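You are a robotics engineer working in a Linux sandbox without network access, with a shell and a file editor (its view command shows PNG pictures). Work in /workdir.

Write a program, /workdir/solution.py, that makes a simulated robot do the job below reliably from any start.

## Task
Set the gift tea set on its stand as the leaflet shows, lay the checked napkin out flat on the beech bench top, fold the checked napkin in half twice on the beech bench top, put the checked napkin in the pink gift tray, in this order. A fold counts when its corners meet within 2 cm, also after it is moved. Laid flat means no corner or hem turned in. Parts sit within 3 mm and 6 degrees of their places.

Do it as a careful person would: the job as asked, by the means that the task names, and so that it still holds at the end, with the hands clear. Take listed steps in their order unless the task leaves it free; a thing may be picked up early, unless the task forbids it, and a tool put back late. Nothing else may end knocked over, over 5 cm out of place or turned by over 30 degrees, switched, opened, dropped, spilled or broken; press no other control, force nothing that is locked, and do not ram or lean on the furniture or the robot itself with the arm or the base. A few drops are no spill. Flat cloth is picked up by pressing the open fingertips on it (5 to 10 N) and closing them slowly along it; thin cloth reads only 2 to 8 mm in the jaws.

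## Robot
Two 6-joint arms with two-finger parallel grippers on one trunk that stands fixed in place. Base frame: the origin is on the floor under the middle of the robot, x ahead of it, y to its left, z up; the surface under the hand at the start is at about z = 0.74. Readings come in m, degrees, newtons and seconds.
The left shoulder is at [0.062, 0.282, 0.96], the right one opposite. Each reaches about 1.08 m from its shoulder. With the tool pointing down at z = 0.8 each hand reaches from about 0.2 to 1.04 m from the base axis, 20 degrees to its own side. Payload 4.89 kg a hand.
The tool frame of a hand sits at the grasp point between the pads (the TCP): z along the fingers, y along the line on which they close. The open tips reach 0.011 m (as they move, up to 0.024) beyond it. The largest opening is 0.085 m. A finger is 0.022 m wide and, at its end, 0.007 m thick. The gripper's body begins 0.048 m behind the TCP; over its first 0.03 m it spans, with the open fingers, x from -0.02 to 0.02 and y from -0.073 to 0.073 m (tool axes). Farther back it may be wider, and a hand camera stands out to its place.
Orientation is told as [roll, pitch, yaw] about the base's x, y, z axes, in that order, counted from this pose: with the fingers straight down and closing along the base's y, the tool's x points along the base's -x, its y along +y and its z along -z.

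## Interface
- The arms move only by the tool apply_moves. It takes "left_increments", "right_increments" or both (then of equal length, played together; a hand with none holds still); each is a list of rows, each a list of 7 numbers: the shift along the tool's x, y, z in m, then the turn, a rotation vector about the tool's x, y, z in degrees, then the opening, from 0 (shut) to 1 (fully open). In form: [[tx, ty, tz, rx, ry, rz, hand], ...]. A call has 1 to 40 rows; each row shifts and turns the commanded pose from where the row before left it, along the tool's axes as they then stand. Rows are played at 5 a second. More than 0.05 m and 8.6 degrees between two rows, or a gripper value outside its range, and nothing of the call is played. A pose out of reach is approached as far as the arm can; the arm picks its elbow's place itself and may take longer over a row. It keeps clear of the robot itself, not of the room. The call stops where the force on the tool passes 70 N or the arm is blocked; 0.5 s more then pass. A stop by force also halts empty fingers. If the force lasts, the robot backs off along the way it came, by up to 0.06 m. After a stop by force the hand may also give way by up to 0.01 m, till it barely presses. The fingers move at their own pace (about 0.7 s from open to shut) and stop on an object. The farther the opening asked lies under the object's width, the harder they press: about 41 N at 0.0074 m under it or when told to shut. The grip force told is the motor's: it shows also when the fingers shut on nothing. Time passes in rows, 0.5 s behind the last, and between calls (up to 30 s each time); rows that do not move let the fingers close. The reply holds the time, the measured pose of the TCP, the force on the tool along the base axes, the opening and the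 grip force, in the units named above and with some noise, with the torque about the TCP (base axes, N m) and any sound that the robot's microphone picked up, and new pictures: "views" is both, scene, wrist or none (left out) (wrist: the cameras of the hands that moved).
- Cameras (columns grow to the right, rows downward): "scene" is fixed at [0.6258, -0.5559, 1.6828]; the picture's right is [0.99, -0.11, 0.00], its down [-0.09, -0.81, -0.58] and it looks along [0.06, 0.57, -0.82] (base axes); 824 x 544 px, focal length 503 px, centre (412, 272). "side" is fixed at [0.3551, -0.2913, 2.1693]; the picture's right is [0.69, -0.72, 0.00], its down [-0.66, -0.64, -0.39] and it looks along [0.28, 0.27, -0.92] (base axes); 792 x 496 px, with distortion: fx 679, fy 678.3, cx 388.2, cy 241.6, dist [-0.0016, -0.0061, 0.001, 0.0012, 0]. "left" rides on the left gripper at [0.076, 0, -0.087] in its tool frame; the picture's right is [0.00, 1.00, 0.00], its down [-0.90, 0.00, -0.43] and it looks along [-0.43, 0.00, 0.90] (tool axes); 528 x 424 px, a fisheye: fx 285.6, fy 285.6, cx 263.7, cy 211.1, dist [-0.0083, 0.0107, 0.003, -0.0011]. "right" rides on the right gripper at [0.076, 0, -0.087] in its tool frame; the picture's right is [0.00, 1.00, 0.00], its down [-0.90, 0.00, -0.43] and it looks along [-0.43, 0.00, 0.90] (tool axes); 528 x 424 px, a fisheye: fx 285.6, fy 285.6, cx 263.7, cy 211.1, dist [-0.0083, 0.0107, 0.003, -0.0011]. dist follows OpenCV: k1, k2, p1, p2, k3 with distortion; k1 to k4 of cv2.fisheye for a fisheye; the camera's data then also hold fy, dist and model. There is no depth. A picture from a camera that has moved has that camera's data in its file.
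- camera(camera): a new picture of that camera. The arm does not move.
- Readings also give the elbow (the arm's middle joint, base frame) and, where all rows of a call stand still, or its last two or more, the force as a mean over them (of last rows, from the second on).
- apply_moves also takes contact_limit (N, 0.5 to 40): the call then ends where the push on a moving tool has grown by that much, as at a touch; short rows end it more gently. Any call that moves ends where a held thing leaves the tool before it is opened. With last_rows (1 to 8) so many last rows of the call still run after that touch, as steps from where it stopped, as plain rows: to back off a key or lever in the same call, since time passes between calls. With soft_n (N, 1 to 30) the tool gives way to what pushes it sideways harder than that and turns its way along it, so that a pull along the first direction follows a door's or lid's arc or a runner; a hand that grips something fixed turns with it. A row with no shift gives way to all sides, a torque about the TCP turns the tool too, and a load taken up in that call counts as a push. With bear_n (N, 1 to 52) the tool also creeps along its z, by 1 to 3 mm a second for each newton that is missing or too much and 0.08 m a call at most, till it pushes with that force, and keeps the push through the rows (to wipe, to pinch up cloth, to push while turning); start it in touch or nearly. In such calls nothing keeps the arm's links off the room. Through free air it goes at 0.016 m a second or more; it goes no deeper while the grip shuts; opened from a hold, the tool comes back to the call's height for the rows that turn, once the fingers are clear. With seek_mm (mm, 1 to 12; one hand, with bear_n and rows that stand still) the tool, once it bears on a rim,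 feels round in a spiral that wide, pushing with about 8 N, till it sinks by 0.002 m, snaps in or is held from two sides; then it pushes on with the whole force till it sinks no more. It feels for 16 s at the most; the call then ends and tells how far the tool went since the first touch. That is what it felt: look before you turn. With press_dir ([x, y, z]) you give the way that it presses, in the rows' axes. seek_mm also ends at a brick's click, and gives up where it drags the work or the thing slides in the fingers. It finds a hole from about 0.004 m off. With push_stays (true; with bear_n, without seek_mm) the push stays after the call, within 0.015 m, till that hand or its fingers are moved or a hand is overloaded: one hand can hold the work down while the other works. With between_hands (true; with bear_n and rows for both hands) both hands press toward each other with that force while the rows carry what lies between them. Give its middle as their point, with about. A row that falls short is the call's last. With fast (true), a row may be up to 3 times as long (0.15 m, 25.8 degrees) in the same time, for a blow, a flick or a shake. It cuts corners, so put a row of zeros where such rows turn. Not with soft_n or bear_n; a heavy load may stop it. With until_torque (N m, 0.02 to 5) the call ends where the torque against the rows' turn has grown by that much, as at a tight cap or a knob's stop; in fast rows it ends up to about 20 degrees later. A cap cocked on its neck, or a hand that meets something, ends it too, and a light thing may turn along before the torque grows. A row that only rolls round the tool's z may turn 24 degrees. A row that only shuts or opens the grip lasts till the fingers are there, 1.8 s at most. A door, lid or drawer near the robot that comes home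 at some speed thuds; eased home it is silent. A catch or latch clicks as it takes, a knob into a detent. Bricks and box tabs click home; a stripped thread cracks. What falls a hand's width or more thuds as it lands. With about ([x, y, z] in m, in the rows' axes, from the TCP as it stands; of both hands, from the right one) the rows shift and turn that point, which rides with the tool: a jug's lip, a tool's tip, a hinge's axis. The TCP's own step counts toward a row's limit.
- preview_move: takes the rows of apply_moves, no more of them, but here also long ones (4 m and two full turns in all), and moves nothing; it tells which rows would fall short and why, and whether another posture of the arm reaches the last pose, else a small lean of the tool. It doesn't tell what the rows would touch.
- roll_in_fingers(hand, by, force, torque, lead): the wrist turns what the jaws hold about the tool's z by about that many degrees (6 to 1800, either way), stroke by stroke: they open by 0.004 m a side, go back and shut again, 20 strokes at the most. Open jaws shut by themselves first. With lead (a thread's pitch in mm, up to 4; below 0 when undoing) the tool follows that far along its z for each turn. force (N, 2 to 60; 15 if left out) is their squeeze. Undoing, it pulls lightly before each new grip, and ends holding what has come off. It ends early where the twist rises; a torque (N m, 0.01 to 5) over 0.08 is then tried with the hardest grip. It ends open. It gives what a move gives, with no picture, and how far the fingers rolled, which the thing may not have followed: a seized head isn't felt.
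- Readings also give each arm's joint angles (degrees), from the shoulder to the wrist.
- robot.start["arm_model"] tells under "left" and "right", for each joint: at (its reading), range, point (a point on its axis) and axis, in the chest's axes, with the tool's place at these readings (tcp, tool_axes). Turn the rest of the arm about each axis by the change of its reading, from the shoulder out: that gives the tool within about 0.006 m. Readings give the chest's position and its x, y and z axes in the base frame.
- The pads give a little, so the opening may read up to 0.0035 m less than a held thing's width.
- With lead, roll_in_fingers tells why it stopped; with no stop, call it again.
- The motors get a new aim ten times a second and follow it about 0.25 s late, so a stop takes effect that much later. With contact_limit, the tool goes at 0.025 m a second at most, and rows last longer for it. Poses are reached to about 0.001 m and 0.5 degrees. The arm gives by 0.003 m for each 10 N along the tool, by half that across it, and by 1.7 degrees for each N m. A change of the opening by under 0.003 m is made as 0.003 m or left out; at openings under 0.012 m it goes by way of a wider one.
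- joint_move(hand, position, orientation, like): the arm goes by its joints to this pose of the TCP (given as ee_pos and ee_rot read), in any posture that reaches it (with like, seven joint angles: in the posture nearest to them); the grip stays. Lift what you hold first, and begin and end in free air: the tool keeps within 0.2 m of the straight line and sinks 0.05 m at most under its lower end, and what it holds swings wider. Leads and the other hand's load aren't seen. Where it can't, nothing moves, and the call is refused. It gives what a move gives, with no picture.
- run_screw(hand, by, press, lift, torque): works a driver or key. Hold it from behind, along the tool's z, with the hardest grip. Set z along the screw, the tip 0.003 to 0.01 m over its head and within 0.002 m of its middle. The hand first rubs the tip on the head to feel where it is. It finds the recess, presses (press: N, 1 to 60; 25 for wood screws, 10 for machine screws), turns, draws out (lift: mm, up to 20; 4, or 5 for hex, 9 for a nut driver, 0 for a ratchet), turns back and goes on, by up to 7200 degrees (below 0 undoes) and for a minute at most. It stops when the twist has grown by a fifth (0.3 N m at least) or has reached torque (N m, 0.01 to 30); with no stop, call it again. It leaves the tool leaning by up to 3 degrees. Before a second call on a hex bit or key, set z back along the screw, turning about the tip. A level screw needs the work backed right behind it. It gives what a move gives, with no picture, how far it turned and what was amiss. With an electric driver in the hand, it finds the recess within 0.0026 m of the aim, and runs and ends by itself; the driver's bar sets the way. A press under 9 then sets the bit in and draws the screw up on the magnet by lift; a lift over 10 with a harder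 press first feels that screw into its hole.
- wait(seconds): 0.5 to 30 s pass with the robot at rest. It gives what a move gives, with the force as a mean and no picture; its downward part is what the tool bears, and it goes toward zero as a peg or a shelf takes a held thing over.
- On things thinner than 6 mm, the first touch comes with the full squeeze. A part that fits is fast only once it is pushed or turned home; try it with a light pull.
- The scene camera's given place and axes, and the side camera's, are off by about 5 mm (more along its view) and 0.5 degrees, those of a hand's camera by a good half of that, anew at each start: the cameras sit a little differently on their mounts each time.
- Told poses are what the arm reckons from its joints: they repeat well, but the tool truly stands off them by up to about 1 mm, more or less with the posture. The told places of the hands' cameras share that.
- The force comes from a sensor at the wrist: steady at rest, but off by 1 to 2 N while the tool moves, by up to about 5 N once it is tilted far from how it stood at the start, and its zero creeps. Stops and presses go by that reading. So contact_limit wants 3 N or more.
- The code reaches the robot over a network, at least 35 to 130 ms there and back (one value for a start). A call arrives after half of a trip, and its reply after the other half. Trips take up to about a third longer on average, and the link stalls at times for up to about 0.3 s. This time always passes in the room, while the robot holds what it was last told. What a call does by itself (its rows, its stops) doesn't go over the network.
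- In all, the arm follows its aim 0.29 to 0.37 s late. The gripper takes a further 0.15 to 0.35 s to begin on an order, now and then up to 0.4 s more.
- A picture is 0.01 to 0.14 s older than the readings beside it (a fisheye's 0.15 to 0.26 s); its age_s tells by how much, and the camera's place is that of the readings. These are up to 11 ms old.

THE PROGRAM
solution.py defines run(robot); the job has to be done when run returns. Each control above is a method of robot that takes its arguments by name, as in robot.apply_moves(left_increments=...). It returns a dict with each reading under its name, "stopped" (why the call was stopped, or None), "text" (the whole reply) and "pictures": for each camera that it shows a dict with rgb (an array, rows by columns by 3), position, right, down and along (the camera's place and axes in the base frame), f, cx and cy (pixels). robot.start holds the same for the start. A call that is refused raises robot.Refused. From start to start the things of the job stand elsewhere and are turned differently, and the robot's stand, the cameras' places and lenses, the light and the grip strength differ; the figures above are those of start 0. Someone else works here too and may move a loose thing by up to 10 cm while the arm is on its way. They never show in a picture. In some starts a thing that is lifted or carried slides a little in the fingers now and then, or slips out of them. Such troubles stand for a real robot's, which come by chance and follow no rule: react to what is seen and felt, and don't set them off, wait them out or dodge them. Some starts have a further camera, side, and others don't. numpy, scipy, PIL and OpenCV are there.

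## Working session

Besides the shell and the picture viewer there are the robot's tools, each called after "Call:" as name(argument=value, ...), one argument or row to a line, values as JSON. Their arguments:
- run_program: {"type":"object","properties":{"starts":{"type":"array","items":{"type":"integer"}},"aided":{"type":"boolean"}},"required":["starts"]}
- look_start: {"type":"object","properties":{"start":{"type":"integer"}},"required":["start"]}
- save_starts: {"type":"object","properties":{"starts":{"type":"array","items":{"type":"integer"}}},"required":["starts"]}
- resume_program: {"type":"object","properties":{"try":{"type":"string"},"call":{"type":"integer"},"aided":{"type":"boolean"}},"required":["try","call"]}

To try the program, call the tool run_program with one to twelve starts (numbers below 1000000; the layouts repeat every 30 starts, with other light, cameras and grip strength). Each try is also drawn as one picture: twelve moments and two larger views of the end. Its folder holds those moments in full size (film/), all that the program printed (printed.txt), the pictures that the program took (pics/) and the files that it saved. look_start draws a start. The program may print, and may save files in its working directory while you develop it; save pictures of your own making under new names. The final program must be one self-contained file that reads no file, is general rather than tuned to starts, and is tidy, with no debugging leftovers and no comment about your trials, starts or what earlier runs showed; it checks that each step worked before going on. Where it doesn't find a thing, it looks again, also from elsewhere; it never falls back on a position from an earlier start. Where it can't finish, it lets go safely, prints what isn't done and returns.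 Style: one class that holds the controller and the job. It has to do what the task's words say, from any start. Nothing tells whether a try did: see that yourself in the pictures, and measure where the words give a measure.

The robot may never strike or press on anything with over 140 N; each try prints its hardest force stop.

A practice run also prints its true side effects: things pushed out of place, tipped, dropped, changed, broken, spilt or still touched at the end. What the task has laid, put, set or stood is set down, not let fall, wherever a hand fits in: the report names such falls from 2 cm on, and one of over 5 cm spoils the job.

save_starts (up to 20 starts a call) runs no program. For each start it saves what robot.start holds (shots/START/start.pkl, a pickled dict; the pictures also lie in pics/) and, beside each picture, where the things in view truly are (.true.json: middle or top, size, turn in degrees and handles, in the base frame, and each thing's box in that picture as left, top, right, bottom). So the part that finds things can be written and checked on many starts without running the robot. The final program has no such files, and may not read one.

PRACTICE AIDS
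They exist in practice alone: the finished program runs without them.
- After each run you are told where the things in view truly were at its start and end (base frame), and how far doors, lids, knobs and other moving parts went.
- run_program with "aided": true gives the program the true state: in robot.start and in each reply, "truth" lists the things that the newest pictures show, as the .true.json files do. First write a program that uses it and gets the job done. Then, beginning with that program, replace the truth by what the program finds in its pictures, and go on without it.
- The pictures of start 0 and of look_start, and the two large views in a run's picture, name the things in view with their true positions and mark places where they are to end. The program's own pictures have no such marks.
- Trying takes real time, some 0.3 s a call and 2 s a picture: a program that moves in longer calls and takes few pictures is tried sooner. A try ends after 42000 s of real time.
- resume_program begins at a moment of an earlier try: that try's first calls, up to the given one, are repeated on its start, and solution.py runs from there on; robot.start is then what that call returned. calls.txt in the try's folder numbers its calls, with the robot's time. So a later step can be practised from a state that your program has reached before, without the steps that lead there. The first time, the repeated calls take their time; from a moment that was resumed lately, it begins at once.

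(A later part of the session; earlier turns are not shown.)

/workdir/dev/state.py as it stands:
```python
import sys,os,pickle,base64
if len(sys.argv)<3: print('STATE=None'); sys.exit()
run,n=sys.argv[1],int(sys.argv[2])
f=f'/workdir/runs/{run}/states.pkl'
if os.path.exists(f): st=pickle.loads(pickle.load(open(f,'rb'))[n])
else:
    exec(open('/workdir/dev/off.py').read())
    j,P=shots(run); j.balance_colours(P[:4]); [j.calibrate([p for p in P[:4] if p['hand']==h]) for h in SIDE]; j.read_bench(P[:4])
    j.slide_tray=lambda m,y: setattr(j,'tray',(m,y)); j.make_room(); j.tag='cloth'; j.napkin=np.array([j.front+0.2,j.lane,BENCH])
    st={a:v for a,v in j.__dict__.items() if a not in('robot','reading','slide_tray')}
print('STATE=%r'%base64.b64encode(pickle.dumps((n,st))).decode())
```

```bash
cd /workdir && ls && wc -l src/*.py dev/*.py && cat mk.sh && cat src/a_head.py
```

```text
__pycache__
dev
lg.sh
mk.sh
mont.py
pics
runs
shots
solution.py
src
start0
truth.py
v
   200 src/a_head.py
   223 src/b_motion.py
   145 src/c_scene.py
    56 src/e_tray.py
   414 src/f_cloth.py
    74 dev/base.py
    82 dev/base2.py
    23 dev/cam.py
    14 dev/e1.py
    14 dev/e10.py
    22 dev/e11.py
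    26 dev/e2.py
    11 dev/e3.py
    14 dev/e4.py
    18 dev/e5.py
    35 dev/e6.py
    30 dev/e7.py
    17 dev/e8.py
    25 dev/e9.py
    35 dev/kin.py
    48 dev/log.py
    15 dev/m1.py
     4 dev/m2.py
    33 dev/m3.py
    12 dev/m4.py
    21 dev/off.py
    15 dev/sim.py
    11 dev/state.py
    40 dev/t_cal.py
    38 dev/t_fing.py
    11 dev/t_fold.py
    15 dev/t_fold2.py
    14 dev/t_fold3.py
    24 dev/t_mask.py
     8 dev/t_peek.py
    28 dev/t_seat.py
    15 dev/t_seq.py
     7 dev/t_survey.py
     9 dev/tools.py
  1846 total
cat src/[a-y]_*.py dev/log.py dev/$1.py > solution.py
python3 dev/state.py $2 $3 >> solution.py
python3 -m py_compile solution.py
"""Sets the gift tea set on its stand, then lays out, folds and trays the checked napkin."""
import itertools

import cv2
import numpy as np
from scipy.ndimage import gaussian_filter1d, map_coordinates
from scipy.optimize import least_squares, minimize
from scipy.spatial.transform import Rotation

UP = np.array([0.0, 0.0, 1.0])
SIDE = {"left": 1, "right": -1}
OTHER = {"left": "right", "right": "left"}

# The robot: lengths in m, openings as fractions of the widest one.
JAWS = 0.085
TIP = 0.024
CAMERA = np.array([0.076, 0.0, -0.087])
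JOINT_LOW = np.array([-165, -42, 16, -60, 22, -170])
JOINT_HIGH = np.array([165, 105, 154, 265, 158, 170])
LINK_RADII = np.array([0.06, 0.06, 0.05, 0.05, 0.05, 0.045, 0.035, 0.035, 0.02])
PAD_EDGES = np.array([[[12.4, 42.6, -21.3], [12.4, 42.6, 1.7]], [[8.9, 43.1, 10.7], [8.9, 47.6, 10.7]],
                      [[-4.6, 42.6, 10.7], [6.4, 42.6, 10.7]]]) / 1000

# The things of the job: half length, half width and height.
BENCH = 0.74
STAND = (0.1, 0.058, 0.014)
BOARD = (0.115, 0.07, 0.013)
TRAY = (0.11, 0.11, 0.022)
NAPKIN = 0.297
GATHER = 0.036
SEATS = np.array([[0.0, 0.0245], [-0.072, -0.0315], [-0.024, -0.0315], [0.024, -0.0315], [0.072, -0.0315]])
SEAT_RADII = np.array([0.0194, 0.0157, 0.0157, 0.0157, 0.0157])


def unit(v):
    v = np.asarray(v, float)
    return v / (np.linalg.norm(v) + 1e-12)


def level(v, z=0.0):
    """The point over or under v at the height z."""
    return np.array([v[0], v[1], z], float)


def heading(degrees):
    return np.array([np.cos(np.radians(degrees)), np.sin(np.radians(degrees)), 0.0])


def angle(a, b):
    return np.degrees(np.arccos(np.clip(unit(a) @ unit(b), -1, 1)))


def turn(axis, degrees):
    return Rotation.from_rotvec(unit(axis) * np.radians(degrees)).as_matrix()


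def swing(a, b):
    """The shortest turn that takes the direction a to b, as a rotation vector."""
    return unit(np.cross(a, b)) * np.radians(angle(a, b))


def tool(camera_side, toward=UP, lean=0.0):
    """Axes of a tool that points down, its body then leaned toward a level direction."""
    x = unit(level(camera_side))
    axes = np.column_stack([x, np.cross(-UP, x), -UP])
    return turn(np.cross(UP, toward), lean) @ axes if lean else axes


def project(picture, points):
    """Pixels at which a hand camera shows the points."""
    q = (points - picture["position"]) @ picture["axes"]
    r = np.hypot(q[..., 0], q[..., 1]) + 1e-12
    t = np.arctan2(r, q[..., 2])
    k, t2 = picture["dist"], t * t
    scale = t * (1 + t2 * (k[0] + t2 * (k[1] + t2 * (k[2] + t2 * k[3])))) / r
    return q[..., :2] * scale[..., None] * picture["focal"] + picture["centre"]


def tones(image, blur=0.7):
    """Blueness, greenness and brightness of an image in which the beech is grey."""
    red, green, blue = np.log(cv2.GaussianBlur(image, (0, 0), blur) + 4).transpose(2, 0, 1)
    return blue - red, green - red - 0.45 * (blue - red), green


def grown(mask, cells):
    """The mask grown, or below zero shrunk, by so many cells."""
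    size = 2 * int(round(abs(cells))) + 1
    disc = cv2.getStructuringElement(cv2.MORPH_ELLIPSE, (size, size))
    return (cv2.dilate if cells > 0 else cv2.erode)(mask.astype(np.uint8), disc) > 0


def blobs(mask, least):
    """The connected parts of a mask that have at least so many cells, largest first."""
    _, labels, stats, _ = cv2.connectedComponentsWithStats(mask.astype(np.uint8))
    areas = stats[1:, cv2.CC_STAT_AREA]
    return [labels == i + 1 for i in np.argsort(-areas) if areas[i] >= least]


def rectangle(points):
    """Middle, yaw and side lengths of the least rectangle round these points of the bench."""
    middle, sides, yaw = cv2.minAreaRect((points[:, :2] * 1000).astype(np.float32))
    return level(middle) / 1000 + BENCH * UP, yaw, np.array(sides) / 1000


def box_gap(points, place, size):
    """Distance of the points from a box that stands on the bench at place (middle, yaw); below zero inside."""
    local = (points - place[0]) @ turn(UP, place[1])
    out = np.abs(local - [0, 0, size[2] - 1]) - [size[0], size[1], 1]
    return np.linalg.norm(np.maximum(out, 0), axis=-1) + np.minimum(out.max(-1), 0)


def arm(hand, p, axes):
    """Joint angles and link segments of the arm that holds its tool there; None out of reach."""
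    side, z = SIDE[hand], axes[:, 2]
    base, wrist = np.array([0.06, 0.42 * side, 0.96]), p - 0.242 * z
    w = wrist - base
    radius = np.hypot(w[0], w[1])
    if radius < 0.15:
        return None
    pan = np.arctan2(w[1], w[0]) + side * np.arcsin(0.134 / radius)
    out = np.array([np.cos(pan), np.sin(pan), 0.0])
    inward = side * np.array([out[1], -out[0], 0.0])
    bend = unit(np.cross(inward, z)) * side
    u, v = w @ out - 0.1 * bend @ out, w[2] - 0.1 * bend[2]
    cosine = (u * u + v * v - 0.425 ** 2 - 0.392 ** 2) / (2 * 0.425 * 0.392)
    if abs(cosine) > 0.99:
        return None
    elbow = np.arccos(cosine)
    shoulder = np.arctan2(u, v) - np.arctan2(0.392 * np.sin(elbow), 0.425 + 0.392 * cosine)
    joints = np.degrees([-side * pan, shoulder, elbow, shoulder + elbow + np.arctan2(bend[2], bend @ out),
                         np.arccos(z @ inward), side * np.arctan2(-axes[:, 1] @ bend, -axes[:, 0] @ bend)])
    joints[3] = (joints[3] + 76) % 360 - 76
    knee, cuff = base + 0.425 * (np.sin(shoulder) * out + np.cos(shoulder) * UP), base + u * out + v * UP
    links = [(base + 0.138 * inward, knee + 0.138 * inward), (knee + 0.16 * inward, knee), (knee, cuff),
             (cuff, cuff + 0.134 * inward), (wrist - 0.1 * bend, wrist), (wrist, p - 0.1 * z),
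             (p + axes @ CAMERA, p + axes @ [-0.04, 0, -0.1]),
             (p + axes @ [0, -0.04, -0.05], p + axes @ [0, 0.04, -0.05]), (p - 0.05 * z, p)]
    return joints, np.array(links)


def link_points(links):
    steps = np.linspace(0, 1, 7)[None, :, None]
    return (links[:, :1] + (links[:, 1:] - links[:, :1]) * steps).reshape(-1, 3), np.repeat(LINK_RADII, 7)


def arm_gap(links, others):
    (a, ra), (b, rb) = link_points(links), link_points(others)
    return (np.linalg.norm(a[:, None] - b, axis=-1) - ra[:, None] - rb).min()


def reach(hand, p, axes):
    """Like arm, but None also where a joint is near its end."""
    found = arm(hand, p, axes)
    return found if found and (found[0] > JOINT_LOW).all() and (found[0] < JOINT_HIGH).all() else None


def tip_reach(opening):
    return np.interp(opening, [0, 0.15, 0.3, 0.45, 0.6, 0.8, 1], [23.9, 24.4, 23.7, 22.8, 20.7, 16.7, 10.9]) / 1000


def gripper_sections(opening):
    """Cross-sections of one finger and its links: inner y, outer y, half width in x, z (tool axes)."""
    a, z = opening * JAWS / 2, tip_reach(opening)
    return np.array([[a, a + 0.008, 0.011, z], [a, a + 0.009, 0.011, z - 0.02], [a, a + 0.014, 0.011, z - 0.037],
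                     [a, a + 0.031, 0.0135, z - 0.045], [a * 0.7, a + 0.033, 0.0195, z - 0.056],
                     [0, 0.06 + 0.013 * opening, 0.02, -0.062], [0, 0.05, 0.038, -0.08], [0, 0.045, 0.045, -0.2]])


def gripper_points(opening, spacing=0.006):
    """Points on the gripper and on its camera, in tool axes."""
    sections, points = gripper_sections(opening), []
    for a, b in zip(sections, sections[1:]):
        for t in np.linspace(0, 1, min(5, 2 + int((a[3] - b[3]) / spacing)))[:-1]:
            inner, outer, half, z = a + t * (b - a)
            points += [(x * half, s * y, z) for x in (-1, 0, 1) for y in np.linspace(inner, outer, 3) for s in (-1, 1)]
    box = CAMERA + np.array(list(itertools.product((-0.015, 0.02), (-0.022, 0, 0.022), (-0.03, 0.01))))
    return np.vstack([points, box])


def between(hand, start, goal, fractions):
    """Poses on the way from start to goal; the tool rolls the way its last joint can go."""
    (p, axes), (p1, axes1) = start, goal
    tilt, roll = turns(hand, start, goal)
    return [(p + f * (p1 - p), Rotation.from_rotvec(tilt * f).as_matrix() @ axes @ turn(UP, roll * f))
            for f in fractions]


def turns(hand, start, goal):
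    tilt = swing(start[1][:, 2], goal[1][:, 2])
    rest = (Rotation.from_rotvec(tilt).as_matrix() @ start[1]).T @ goal[1]
    roll = np.degrees(np.arctan2(rest[1, 0], rest[0, 0]))
    a, b = arm(hand, *start), arm(hand, *goal)
    if a and b:
        roll += 360 * np.round((SIDE[hand] * (a[0][5] - b[0][5]) - roll) / 360)
    return tilt, roll


class Trouble(Exception):
    """A step could not be done as planned."""
```

```bash
cd /workdir && cat src/b_motion.py
```

```text
class TeaSetJob:
    """Controller of the two arms and the job that they do."""

    def __init__(self, robot):
        self.robot = robot
        self.reading = robot.start
        self.opening = {hand: 1.0 for hand in SIDE}
        self.mount = {hand: (np.zeros(3), np.eye(3)) for hand in SIDE}
        self.balance = {hand: np.ones(3, np.float32) for hand in SIDE}
        self.front = self.right_edge = self.leaflet = self.stand = self.board = None
        self.tray = self.tray_home = self.napkin = None

    # ------------------------------------------------------------------ motion

    def pose(self, hand):
        turned = Rotation.from_euler("xyz", self.reading[hand + "_ee_rot"], degrees=True).as_matrix()
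        return np.array(self.reading[hand + "_ee_pos"], float), turned @ np.diag([-1.0, 1.0, -1.0])

    def width(self, hand):
        return self.reading[hand + "_opening"]

    def force(self, hand):
        return np.array(self.reading[hand + "_contact_force"], float)

    @staticmethod
    def to(p=None, axes=None, opening=None, rows=1):
        """A waypoint; what is left out stays as it is."""
        return p, axes, opening, rows

    def move(self, ways, step=0.04, degrees=8.0, **options):
        """Plays the hands' waypoints together. True if a touch ended the move early."""
        now = {hand: (self.pose(hand), self.opening[hand]) for hand in ways}
        rows = {hand: [] for hand in ways}
        for waypoints in itertools.zip_longest(*ways.values(), fillvalue=self.to()):
            goals, count = {}, 1
            for hand, (p, axes, opening, least) in zip(ways, waypoints):
                start, was = now[hand]
                goal = (start[0] if p is None else p, start[1] if axes is None else axes)
                goals[hand] = (goal, was if opening is None else float(np.clip(opening, 0, 1)))
                tilt, roll = turns(hand, start, goal)
                count = max(count, least, int(np.ceil(np.linalg.norm(goal[0] - start[0]) / step)),
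                            int(np.ceil(np.hypot(np.degrees(np.linalg.norm(tilt)), roll) / degrees)))
            for hand, (goal, opening) in goals.items():
                poses = between(hand, now[hand][0], goal, np.linspace(0, 1, count + 1))
                for (p, axes), (p1, axes1), g in zip(poses, poses[1:], np.linspace(now[hand][1], opening, count + 1)[1:]):
                    spin = Rotation.from_matrix(axes.T @ axes1).as_rotvec(degrees=True)
                    rows[hand].append([float(v) for v in (*((p1 - p) @ axes), *spin, g)])
            now = goals
        for first in range(0, len(rows[hand]), 40):
            chunk = {hand + "_increments": rows[hand][first:first + 40] for hand in ways}
            self.reading = self.robot.apply_moves(**chunk, **options)
            for hand in ways:
                self.opening[hand] = chunk[hand + "_increments"][-1][6]
            if self.reading["stopped"]:
                if "contact_limit" in options:
                    return True
                raise Trouble("a move was stopped: " + self.reading["stopped"])
        for hand, ((p, axes), _) in now.items():
            if not options and np.linalg.norm(self.pose(hand)[0] - p) > 0.008:
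                raise Trouble(f"the {hand} hand fell short of its place")
        return False

    def go(self, hand, *waypoints, **options):
        return self.move({hand: list(waypoints)}, **options)

    def free(self, poses):
        """Whether the arms reach these poses, clear of each other, the bench and the leaflet."""
        arms = {hand: reach(hand, *poses[hand]) if hand in poses else arm(hand, *self.pose(hand)) for hand in SIDE}
        if any(arms[hand] is None for hand in poses):
            return False
        for hand in poses:
            points, radii = link_points(arms[hand][1])
            points, radii = points[:-14], radii[:-14]
            if (points[:, 2] - radii < BENCH).any() or (self.leaflet_gap(points) < radii + 0.005).any():
                return False
        return None in arms.values() or arm_gap(arms["left"][1], arms["right"][1]) > 0.014

    def leaflet_gap(self, points):
        """Distance of the points from the wedge that the leaning leaflet fills."""
        if self.leaflet is None:
            return np.ones(len(points))
        foot, back, half = self.leaflet
        q = points - foot
        return np.max([0.59 * q[:, 2] - 0.81 * q @ back, np.abs(q @ np.cross(UP, back)) - half, q[:, 2] - 0.27], 0)

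    def passable(self, stations):
        """Whether the way through these stations (each: hand -> pose) is free."""
        if not all(self.free(station) for station in stations[1:]):
            return False
        for a, b in zip(stations, stations[1:]):
            ways = {hand: between(hand, a[hand], b[hand], np.linspace(0, 1, 7)[1:-1]) for hand in b}
            if not all(self.free(dict(zip(ways, poses))) for poses in zip(*ways.values())):
                return False
        return True

    @staticmethod
    def aloft(pose, floor):
        """The pose, raised till all of the gripper is above the floor."""
        p, axes = pose
        lowest = p[2] + min((gripper_points(opening, 1) @ axes[2]).min() for opening in (0, 1))
        return p + max(0.0, floor - lowest) * UP, axes

    def route(self, goals, floor=BENCH + 0.1):
        """Stations that take the hands to their goals over everything on the bench, or None."""
        start = {hand: self.pose(hand) for hand in goals}
        lifted, above = ({hand: self.aloft(poses[hand], floor) for hand in goals} for poses in (start, goals))
        rest = {hand: np.array([0.5, 0.3 * SIDE[hand], floor + 0.1]) for hand in goals}
        detours = [[], [{hand: (rest[hand], tool(lifted[hand][1][:, 0])) for hand in goals},
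                        {hand: (rest[hand], tool(above[hand][1][:, 0])) for hand in goals}]]
        for detour in detours:
            if self.passable([lifted, *detour, above, goals]):
                return [lifted, *detour, above, goals]
        return None

    def travel(self, goals, opening=None, floor=BENCH + 0.1):
        stations = self.route(goals, floor)
        if stations is None and len(goals) == 1:
            self.park(OTHER[next(iter(goals))])
            stations = self.route(goals, floor)
        if stations is None:
            raise Trouble("no free way for the arm")
        self.move({hand: [self.to(*station[hand], opening if i else None) for i, station in enumerate(stations)]
                   + [self.to(rows=2)] for hand in goals})

    def park(self, *hands):
        for hand in hands:
            place = np.array([0.45, 0.47 * SIDE[hand], 1.0])
            if np.linalg.norm(self.pose(hand)[0] - place) > 0.01:
                start = self.aloft(self.pose(hand), BENCH + 0.1)
                goals = [(place, tool(side)) for side in (start[1][:, 0], heading(180), heading(90 * SIDE[hand]))]
                goal = next((g for g in goals if self.passable([{hand: start}, {hand: g}])), goals[1])
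                self.go(hand, self.to(*start), self.to(*goal))

    def effort(self, hand, pose):
        """How far the joints have to go to this pose, in degrees."""
        a, b = arm(hand, *self.pose(hand)), arm(hand, *pose)
        return np.abs(a[0] - b[0]).max() + 0.3 * abs(b[0][5]) if a and b else 360.0

    # ------------------------------------------------------------------ pictures

    def shoot(self, hand):
        return self.develop(hand, self.robot.camera(camera=hand)["pictures"][hand])

    def develop(self, hand, raw):
        """A hand camera's picture with its calibrated place and a mask of what the gripper leaves visible."""
        p, axes = self.pose(hand)
        picture = {"rgb": raw["rgb"] * self.balance[hand], "hand": hand, "tool": (p, axes), "dist": raw["dist"],
                   "focal": np.array([raw["f"], raw["fy"]]), "centre": np.array([raw["cx"], raw["cy"]]),
                   "told": (np.array(raw["position"]), np.column_stack([raw["right"], raw["down"], raw["along"]]))}
        picture = self.mounted(picture, *self.mount[hand])
        rows, columns = np.indices(raw["rgb"].shape[:2])
        seen = (np.hypot(columns - raw["cx"], rows - raw["cy"]) < 1.02 * raw["f"]).astype(np.uint8)
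        sections = gripper_sections(np.clip(self.width(hand) / JAWS, 0, 1))[:-1]
        for a, b, side in ((a, b, side) for a, b in zip(sections, sections[1:]) for side in (-1, 1)):
            corners = [(x * (s[2] + 0.001), side * y, s[3] + 0.001) for s in (a, b) for x in (-1, 1)
                       for y in np.linspace(s[0] - 0.002, s[1] + 0.003, 4)]
            pixels = project(picture, p + np.array(corners) @ axes.T)
            cv2.fillConvexPoly(seen, cv2.convexHull(pixels.round().astype(np.int32)), 0)
        picture["seen"] = seen
        return picture

    @staticmethod
    def mounted(picture, shift, twist):
        position, axes = picture["told"]
        return {**picture, "position": position + axes @ shift, "axes": axes @ twist}

    def calibrate(self, pictures):
        """Finds where a camera truly sits from the edges of the open fingers in its pictures."""
        first = pictures[0]
        p, axes = first["tool"]
        shade = np.mean([np.log(cv2.GaussianBlur(picture["rgb"][..., 0], (0, 0), 0.8) + 4) for picture in pictures], 0)
        edges = np.linspace(PAD_EDGES[:, 0], PAD_EDGES[:, 1], 12)
        points = p + np.stack([edges, edges * [1, -1, 1]]) @ axes.T
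        along = np.diff(project(first, points[:, [0, -1]]), axis=1)
        across = along[..., ::-1] * [1, -1] / np.linalg.norm(along, axis=-1, keepdims=True)
        across *= np.array([[-1, 1, 1], [1, -1, -1]])[:, None, :, None]

        def dullness(millimetres):
            pixels = project(self.mounted(first, np.array(millimetres) / 1000, np.eye(3)), points)
            light, dark = (map_coordinates(shade, (pixels + s * across).T[::-1], order=1) for s in (1, -1))
            return -np.sqrt(np.maximum((light - dark).mean(1), 0)).sum()

        rough = min(itertools.product(range(-9, 10), range(-9, 10), range(-12, 13, 2)), key=dullness)
        fine = minimize(dullness, rough, method="Nelder-Mead", options={"initial_simplex": rough + np.eye(4, 3)})
        self.mount[first["hand"]] = (fine.x / 1000, np.eye(3))
        for picture in pictures:
            picture.update(self.mounted(picture, *self.mount[first["hand"]]))

    @staticmethod
    def viewpoint(target, distance, bearing, tilt):
        """Tool pose whose camera sees the target from that bearing, tilt degrees off the vertical."""
        side = heading(bearing)
        axes = tool(side, side, tilt - 15)
        return target - axes @ (CAMERA + distance * np.array([-0.259, 0, 0.966])), axes

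    def look(self, hands, target, distance, bearings=range(0, 360, 45), tilts=(5, 15, 30)):
        """A picture of the target from the handiest of these viewpoints, or None."""
        for tilt in tilts:
            options = [(hand, self.viewpoint(target, distance, bearing, tilt)) for hand in hands for bearing in bearings]
            options = [(hand, pose) for hand, pose in options if reach(hand, *pose)]
            for hand, pose in sorted(options, key=lambda option: self.effort(*option)):
                if not self.route({hand: pose}):
                    self.park(OTHER[hand])
                if self.route({hand: pose}):
                    self.travel({hand: pose}, 1.0)
                    return self.shoot(hand)
        return None

    @staticmethod
    def plan_view(pictures, low, high, cell, z=BENCH):
        """The plane at height z as seen from straight above: colours, what was seen, and the cells' places."""
        x, y = np.meshgrid(np.arange(low[0], high[0], cell), np.arange(low[1], high[1], cell), indexing="ij")
        places = np.stack([x, y, np.full_like(x, z)], -1)
        image, best = np.ones(places.shape, np.float32), np.zeros(x.shape)
        for picture in pictures:
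            u, v = project(picture, places).astype(np.float32).transpose(2, 0, 1)
            rays = picture["position"] - places
            steep = rays[..., 2] / (rays ** 2).sum(-1) * cv2.remap(picture["seen"], u, v, cv2.INTER_NEAREST)
            better = steep > best
            image[better] = cv2.remap(picture["rgb"], u, v, cv2.INTER_LINEAR, borderMode=cv2.BORDER_REPLICATE)[better]
            best = np.maximum(best, steep)
        return image, best > 0, places
```

```bash
cd /workdir && sed -n 1,330p src/f_cloth.py
```

```text
    # ------------------------------------------------------------------ seeing the napkin

    def outline(self, pictures, middle, half, cell):
        """The napkin round middle as seen from above: its border in steps of 1 mm, anticlockwise; or None."""
        image, seen, places = self.plan_view(pictures, middle - half, middle + half, cell, BENCH + 0.002)
        on_bench = (places[..., 0] > self.front) & (places[..., 1] > self.right_edge)
        mask = self.cloth_mask(image, seen & on_bench, cell)
        if not mask.any():
            return None
        cells = cv2.findContours(mask.astype(np.uint8), cv2.RETR_EXTERNAL, cv2.CHAIN_APPROX_NONE)[0][0][:, 0, ::-1]
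        border = gaussian_filter1d(places[cells[:, 0], cells[:, 1]], 0.0012 / cell, axis=0, mode="wrap")
        border = border if np.cross(border, np.roll(border, -1, 0))[:, 2].sum() > 0 else border[::-1]
        way = np.r_[0, np.cumsum(np.linalg.norm(np.diff(border, axis=0), axis=1))]
        border = np.column_stack([np.interp(np.arange(0, way[-1], 0.001), way, column) for column in border.T])
        seen[[0, -1]] = seen[:, [0, -1]] = False
        (xx, xy), (_, yy) = (np.gradient(slope) for slope in np.gradient(tones(image, 0.002 / cell)[0]))
        weave = (xx - yy + 2j * xy) ** 2 / (np.hypot(xx - yy, 2 * xy) + 1e-9)
        inner = grown(mask, -0.005 / cell)
        return {"border": border, "area": mask.sum() * cell ** 2, "middle": level(places[mask].mean(0), BENCH),
                "cut": places[mask & grown(~seen & on_bench, 3)], "inner": places[inner], "weave": weave[inner],
                "hidden": places[~seen | ~on_bench][::3]}

    def see_napkin(self, hands=("right", "left"), distance=0.44, whole=True):
        """The napkin's outline, from further viewpoints until all of it is in the pictures."""
        pictures, target, view = [], self.napkin, None
        for attempt in range(4):
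            if target is not None:
                picture = self.look(hands, target, distance if attempt == 0 else 0.34, tilts=(5, 18, 30, 42))
                pictures += [picture] if picture else []
                view = self.outline(pictures, self.napkin, 0.36, 0.00125)
            if view is None and whole:
                pictures = self.overview(0.04 * attempt)
                view = self.outline(pictures, np.array([0.65, 0.0, BENCH]), 0.6, 0.002)
            if view is not None:
                self.napkin = view["middle"]
                if len(view["cut"]) < 10 or not whole:
                    break
                target = level(view["cut"][len(view["cut"]) // 2] + self.napkin, 2 * BENCH) / 2
        if view is None:
            raise Trouble("the napkin was not found")
        return view

    @staticmethod
    def line_through(points):
        middle = points.mean(0)
        direction = np.linalg.svd(points - middle, full_matrices=False)[2][0]
        return middle, direction * np.sign(direction @ (points[-1] - points[0]))

    @staticmethod
    def crossing(a, b):
        return a[0] + a[1] * np.cross(b[0] - a[0], b[1])[2] / np.cross(a[1], b[1])[2]

    def corners(self, view):
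        """Corners of the napkin that lie free: right angles of the border whose legs follow the checks."""
        border, found = view["border"], []
        for near, far in ((5, 26), (15, 42)):
            legs = [np.roll(border, -s * far, 0) - np.roll(border, -s * near, 0) for s in (1, -1)]
            opening = np.degrees(np.arctan2(np.cross(*legs)[:, 2], (legs[0] * legs[1]).sum(1)))
            crooked = 2 * (far - near) - 1000 * sum(np.linalg.norm(leg, axis=1) for leg in legs)
            chord = np.linalg.norm(np.roll(border, near, 0) - np.roll(border, -near, 0), axis=1)
            cost = np.abs(opening - 90) / 20 + crooked / 1.5
            candidates = np.flatnonzero(cost < 1.3)
            for i in candidates[np.argsort(cost[candidates] + 0.3 * chord[candidates] / (0.001 * near))]:
                lines = [self.line_through(border[(i + s * np.arange(near, far)) % len(border)]) for s in (1, -1)]
                point, inward = self.crossing(*lines), unit(lines[0][1] + lines[1][1])
                if any(np.linalg.norm(point - corner["point"]) < 0.025 for corner in found):
                    continue
                weave = view["weave"][np.linalg.norm(view["inner"] - point - 0.027 * inward, axis=1) < 0.02]
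                aligned = -(weave.sum() * (inward[0] - 1j * inward[1]) ** 4).real / (np.abs(weave).sum() + 1e-9)
                around = border[(i + np.arange(-20, 21)) % len(border)]
                tip = around[(around @ inward).argmin()]
                hidden = len(view["hidden"]) and np.linalg.norm(view["hidden"] - tip, axis=1).min() < 0.012
                if aligned > 0.25 and not hidden:
                    found.append({"point": point, "tip": tip, "inward": inward, "hems": [line[1] for line in lines],
                                  "quality": aligned - 0.3 * cost[i] - 20 * np.linalg.norm(point - tip)})
        return sorted(found, key=lambda corner: -corner["quality"])

    def quadrangle(self, view):
        """The four-sided figure that the border follows: its corners, how much each lacks, and the deepest bay."""
        border = view["border"]
        middle, yaw, sides = rectangle(border)
        lines, bay = [], 0.0
        for k in range(4):
            out, along = heading(yaw + 90 * k), heading(yaw + 90 * k + 90)
            depth, offset = sides[k % 2] / 2 - (border - middle) @ out, (border - middle) @ along
            stretch = (np.abs(offset) < sides[1 - k % 2] / 2 - 0.035) & (depth < min(sides) / 2)
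            if stretch.sum() < 40:
                return None
            points = border[stretch][np.argsort(offset[stretch])]
            keep = np.ones(len(points), bool)
            for _ in range(3):
                line = self.line_through(points[keep])
                inside = (points - line[0]) @ np.cross(UP, line[1])
                keep = inside <= max(0.002, np.median(inside))
            lines.append(line)
            bay = max(bay, inside.max())
        points = np.array([self.crossing(a, b) for a, b in zip(lines, lines[1:] + lines[:1])])
        return {"points": points, "lack": np.linalg.norm(border - points[:, None], axis=-1).min(1), "bay": bay,
                "sides": np.linalg.norm(np.roll(points, -1, 0) - points, axis=1)}

    @staticmethod
    def border_spots(view):
        """Points at which the border sticks out, in the form of corners."""
        border = view["border"]
        ahead, behind = np.roll(border, -18, 0) - border, np.roll(border, 18, 0) - border
        sharpness = np.cross(ahead, behind)[:, 2] / 0.018 ** 2
        spots = []
        for i in np.argsort(-sharpness):
            if sharpness[i] > -0.1 and all(np.linalg.norm(border[i] - spot["tip"]) > 0.04 for spot in spots):
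                spots.append({"point": border[i], "tip": border[i], "inward": unit(np.cross(UP, ahead[i] - behind[i])),
                              "hems": [unit(ahead[i]), unit(behind[i])], "quality": 0.3 * sharpness[i] - 1})
        return spots

    # ------------------------------------------------------------------ handling the napkin

    def pinch_poses(self, spot, axes, gather=GATHER):
        """Poses above the spot, with the fingers down astride the napkin's border, and with them shut."""
        half = gather / 2 + 0.003
        down = self.touching(level(spot["tip"] + (gather - half) * spot["inward"], BENCH + 0.004), axes, 2 * half / JAWS)
        return (down[0] + 0.08 * UP, axes), down, (down[0] + 0.7 * half * spot["inward"], axes)

    def pinch_ways(self, hand, spot, leans=(0, 20, -20)):
        """Tool axes with which that hand can pinch there."""
        sides = [s * np.cross(UP, spot["inward"]) for s in (1, -1)]
        ways = [tool(side, side, lean) for lean in leans for side in sides]
        return [axes for axes in ways if all(reach(hand, *pose) for pose in self.pinch_poses(spot, axes))
                and self.clear({hand: self.pinch_poses(spot, axes)[1]}, 0.5)]

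    def pinch(self, grips, gather=GATHER, stray=0.02):
        """Pinches the napkin (hand -> spot, axes); the inner finger stays where it is set down."""
        self.travel({hand: self.pinch_poses(*grip, gather)[0] for hand, grip in grips.items()},
                    (gather + 0.006) / JAWS, BENCH + 0.08)
        poses = {}
        for hand, (spot, axes) in grips.items():
            view = self.outline([self.shoot(hand)], spot["tip"], 0.07, 0.0007)
            offsets = view["border"] - spot["tip"] if view else np.ones((1, 3))
            offsets = offsets[np.linalg.norm(offsets, axis=1) < 0.025]
            outermost = offsets @ spot["inward"] + 0.4 * np.abs(offsets @ np.cross(UP, spot["inward"]))
            if len(offsets) < 10 or np.linalg.norm(offsets[outermost.argmin()]) > stray:
                raise Trouble("the napkin is not where it was seen")
            self.log('offset',hand,offsets[outermost.argmin()])
            poses[hand] = self.pinch_poses({**spot, "tip": spot["tip"] + offsets[outermost.argmin()]}, axes, gather)
        self.move({hand: [self.to(down[0] + 0.02 * UP), self.to(*down, rows=2)] for hand, (_, down, _) in poses.items()}, 0.03)
        self.move({hand: [self.to(rows=4), self.to(self.pose(hand)[0] + shut[0] - down[0], opening=0.12, rows=4), self.to(opening=0)]
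                   for hand, (_, down, shut) in poses.items()}, bear_n=7)
        self.move({hand: [self.to(self.pose(hand)[0] + 0.015 * UP, rows=2)] for hand in grips})
        self.log('pinched',{h:(self.width(h),self.reading[h+'_gripper_force']) for h in grips})
        if not all(self.holds_cloth(hand) for hand in grips):
            raise Trouble("a pinch came up empty")

    def holds_cloth(self, hand):
        return self.opening[hand] < 0.05 and self.width(hand) > 0.0007

    def follow(self, stations, step=0.03):
        self.move({hand: [self.to(*station[hand]) for station in stations] for hand in stations[0]}, step)

    def let_go(self, hands):
        """Lifts the upper finger of each leaning hand off the cloth and draws the lower one out from under it."""
        ways = {}
        for hand in hands:
            p, axes = self.pose(hand)
            p, back = p + 0.015 * np.sign(axes[2, 1]) * axes[:, 1], -unit(level(axes[:, 2]))
            ways[hand] = [self.to(level(self.pose(hand)[0], p[2]), opening=0.1), self.to(p, opening=0.35, rows=2), self.to(rows=3),
                          self.to(p + 0.045 * back + 0.003 * UP, rows=4), self.to(p + 0.055 * back + 0.05 * UP, rows=2)]
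        self.move(ways)

    def put_down(self):
        """Brings whatever cloth the hands still hold back onto the bench and lets go of it there."""
        holders = [hand for hand in SIDE if self.holds_cloth(hand)]
        if holders and max(self.pose(hand)[0][2] for hand in holders) > BENCH + 0.07:
            if len(holders) == 1:
                self.go(OTHER[holders[0]], self.to(opening=0.4), self.to(rows=3))
                self.park(OTHER[holders[0]])
            self.napkin = np.array([self.front + 0.2, self.lane, BENCH])
            places = {hand: self.napkin + [0.1, 0.1 * SIDE[hand] * (len(holders) - 1), 0.035] for hand in holders}
            self.move({hand: [self.to(level(places[hand], BENCH + 0.22), tool(self.pose(hand)[1][:, 0])), self.to(places[hand])]
                       for hand in holders}, 0.03)
        low = [hand for hand in SIDE if self.opening[hand] < 0.3 or self.pose(hand)[0][2] < BENCH + 0.06]
        if low:
            self.move({hand: [self.to(self.pose(hand)[0] + 0.01 * UP), self.to(opening=0.6), self.to(rows=3),
                              self.to(self.pose(hand)[0] + 0.06 * UP, rows=3)] for hand in low})

    def draw_out(self, spots):
        """The right hand lifts the napkin by one of these spots and trails it along the bench."""
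        back = heading(270)
        path = ((0.0, 0.4), (0.03, 0.35), (0.1, 0.24), (0.2, 0.1), (0.27, 0.035), (0.3, 0.008))
        self.park("left")
        for spot, x, top in itertools.product(spots, (0.2, 0.14), (0.4, 0.34)):
            start = np.array([self.front + x, max(self.lane + 0.03, self.right_edge + 0.39), BENCH])
            for axes in self.pinch_ways("right", spot):
                above, _, shut = self.pinch_poses(spot, axes)
                side = np.sign(axes[:, 1] @ spot["inward"]) * heading(0)
                stations = [(shut[0] + 0.05 * UP, axes), (np.array([shut[0][0], start[1] - 0.08, BENCH + 0.2]), tool(axes[:, 0]))]
                stations += [self.touching(start + d * back + min(z, top) * UP, tool(side, back, 40)) for d, z in path]
                stations = [{"right": pose} for pose in stations]
                if self.passable([stations[0], *stations]) and self.route({"right": above}, BENCH + 0.08):
                    self.log('draw',spot['tip'],spot['quality'])
                    self.pinch({"right": (spot, axes)})
                    self.follow(stations, 0.04)
                    self.let_go(["right"])
                    self.napkin = start + 0.11 * back
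                    return
        raise Trouble("the napkin is out of reach")

    def spread_stations(self, sides, gap, style):
        """Stations of both hands as they hang the napkin before the bench's edge and draw it onto the top."""
        hang_bearing, hang_lean, diagonal, lean = style

        def station(x, z, share):
            poses = {}
            for hand, side in sides.items():
                s, roll = SIDE[hand], diagonal * share
                axes = tool(side * heading(s * (90 + roll)), heading(s * (hang_bearing + share * (diagonal - hang_bearing))),
                            hang_lean + share * (lean - hang_lean))
                poses[hand] = self.touching(np.array([self.front + x, self.lane + s * gap / 2, BENCH + z]), axes)
            return poses

        return [station(*step) for step in ((0.12, 0.31, 0), (-0.05, 0.31, 0), (-0.05, 0.2, 0), (0.03, 0.17, 0), (0.14, 0.1, 0.3),
                                            (0.24, 0.035, 0.75), (0.305, 0.008, 1), (0.325, 0.005, 1))]

    def plan_spread(self, grips, sides):
        """Stations from these pinches up into the air, the style of spreading and the hands' gap; or None."""
        poses = {hand: self.pinch_poses(*grip)[2] for hand, grip in grips.items()}
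        tips = {hand: p + TIP * axes[:, 2] for hand, (p, axes) in poses.items()}
        across, middle = level(tips["left"] - tips["right"]), (tips["left"] + tips["right"]) / 2
        gap = min(np.linalg.norm(across), 0.22)
        middle = np.array([np.clip(middle[0], self.front + 0.12, self.front + 0.3), self.lane - 0.02, BENCH + 0.22])
        rise = [{hand: (p + 0.04 * UP, axes) for hand, (p, axes) in poses.items()}, {}]
        for hand, side in sides.items():
            out = SIDE[hand] * unit(across)
            rise[1][hand] = self.touching(middle + out * gap / 2, tool(side * out, out, 20))
        if not self.free(poses) or not self.carriable(rise):
            return None
        for end, hang in itertools.product(((45, 45), (30, 42), (45, 32), (15, 35), (60, 35)), ((90, 30), (45, 35), (10, 30))):
            stations = self.spread_stations(sides, 0.25, hang + end)
            if self.clear(stations[-1]) and self.carriable(rise[1:] + stations):
                return rise, hang + end, gap
        return None

    def spread(self, sides, rise, style, gap):
        """With the napkin in both hands: pulls it straight between them and lays it out."""
        self.follow(rise + self.spread_stations(sides, gap, style)[:1], 0.04)
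        pulls = []
        for gap in (gap, *np.arange(gap + 0.01, 0.272, 0.008)):
            self.follow(self.spread_stations(sides, gap, style)[:1])
            self.move({hand: [self.to(rows=4)] for hand in SIDE})
            pulls.append((self.force("right") - self.force("left"))[1] / 2)
            if pulls[-1] - np.median(pulls) > 1.0:
                break
        self.log('gap',gap,np.array(pulls),style,sides)
        stations = self.spread_stations(sides, gap - 0.004, style)
        self.follow(stations[1:3], 0.035)
        self.follow(stations[3:], 0.025)
        self.let_go(SIDE)
        self.napkin = np.array([self.front + 0.2, self.lane, BENCH])

    def spread_by_pair(self, spots):
        """Spreads the napkin from the two spots most likely joined by a hem. False if no pair is in reach."""
        pairs = []
        for a, b in itertools.permutations(spots, 2):
            across = a["point"] - b["point"]
            hems = {hand: min(spot["hems"], key=lambda hem: angle(hem, -SIDE[hand] * across)) for hand, spot in zip(SIDE, (a, b))}
            stray = max(angle(hems["left"], -across), angle(hems["right"], across))
            if 0.17 < np.linalg.norm(across) < 0.315 and stray < 45 and unit(across)[1] > -0.35:
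                turns_over = np.sign(np.cross(a["inward"] + b["inward"], across)[2])
                rank = a["quality"] + b["quality"] - stray / 40 + 0.3 * turns_over + 0.3 * unit(across)[1]
                pairs.append((rank, {"left": a, "right": b}, hems))
        for rank, pair, hems in sorted(pairs, key=lambda entry: -entry[0])[:12]:
            for both in itertools.product(*(self.pinch_ways(hand, pair[hand]) for hand in SIDE)):
                grips = {hand: (pair[hand], axes) for hand, axes in zip(SIDE, both)}
                sides = {hand: -np.sign(grips[hand][1][:, 0] @ hems[hand]) for hand in SIDE}
                plan = self.plan_spread(grips, sides)
                if plan:
                    self.log('pair',rank,[(c['tip'],round(c['quality'],2)) for c in pair.values()])
                    self.pinch(grips)
                    self.spread(sides, *plan)
                    return True
        return False

    def settle(self, corner, inward, turned=0.0):
        """Strokes a curled corner outward with the open fingers, then bends its crease back with half a pinch."""
        opening, ways = 0.034 / JAWS, []
        for hand, side, lean in itertools.product(SIDE, (1, -1), (0, 20, -20)):
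            axes = tool(side * np.cross(UP, inward), np.cross(UP, inward), lean)
            poses = [self.touching(level(corner + (0.017 + d) * inward, BENCH + z), axes, opening)
                     for d, z in ((0.03 + 2 * turned, 0.04), (0.03 + 2 * turned, 0.005), (0.01, 0.005))]
            if all(reach(hand, *pose) for pose in poses) and self.clear({hand: poses[2]}, opening):
                ways.append((self.effort(hand, poses[0]) + 5 * abs(lean), hand, poses))
        if not ways:
            raise Trouble("a corner of the napkin is out of reach")
        _, hand, poses = min(ways, key=lambda way: way[0])
        self.travel({hand: poses[0]}, opening, BENCH + 0.05)
        self.go(hand, self.to(*poses[1], rows=3), self.to(*poses[2]), step=0.008)
        self.go(hand, self.to(rows=5), self.to(self.pose(hand)[0] + 0.0055 * inward, opening=opening - 0.011 / JAWS, rows=2),
                self.to(rows=3), bear_n=7)
        self.go(hand, self.to(self.pose(hand)[0] + 0.04 * UP, rows=4))

    def settle_corners(self, shape, which):
        points = shape["points"]
        for i in which:
            self.settle(points[i], self.corner_of(points, i)["inward"], min(shape["lack"][i], 0.04))

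    @staticmethod
    def corner_of(points, i):
        return {"tip": points[i], "inward": unit(unit(points[i - 1] - points[i]) + unit(points[(i + 1) % 4] - points[i]))}

    def lay_out(self):
        """Gets the napkin to lie flat, and returns its four corners."""
        strokes, stalled, best = 0, 0, 0.0
        for attempt in range(30):
            try:
                view = self.see_napkin()
                shape = self.quadrangle(view)
                self.log('area',view['area']/0.09,shape)
                if shape and shape["bay"] < 0.012 and np.abs(shape["sides"] - NAPKIN).max() < 0.018 and shape["lack"].max() < 0.04:
                    curled = shape["lack"] > 0.007
                    if strokes == 0:
                        curled |= shape["points"][:, 0] > shape["points"][:, 0].mean()
                    if not curled.any():
                        return shape["points"]
                    if strokes < 3:
                        strokes += 1
                        self.settle_corners(shape, np.flatnonzero(curled))
                        continue
                strokes, stalled, best = 0, 0 if view["area"] > best else stalled + 1, max(best, 1.1 * view["area"])
                corners = self.corners(view)
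                spots = corners + [spot for spot in self.border_spots(view)
                                   if all(np.linalg.norm(spot["tip"] - corner["tip"]) > 0.04 for corner in corners)]
                if (stalled >= 3 and view["area"] < 0.06) or not self.spread_by_pair(spots):
```

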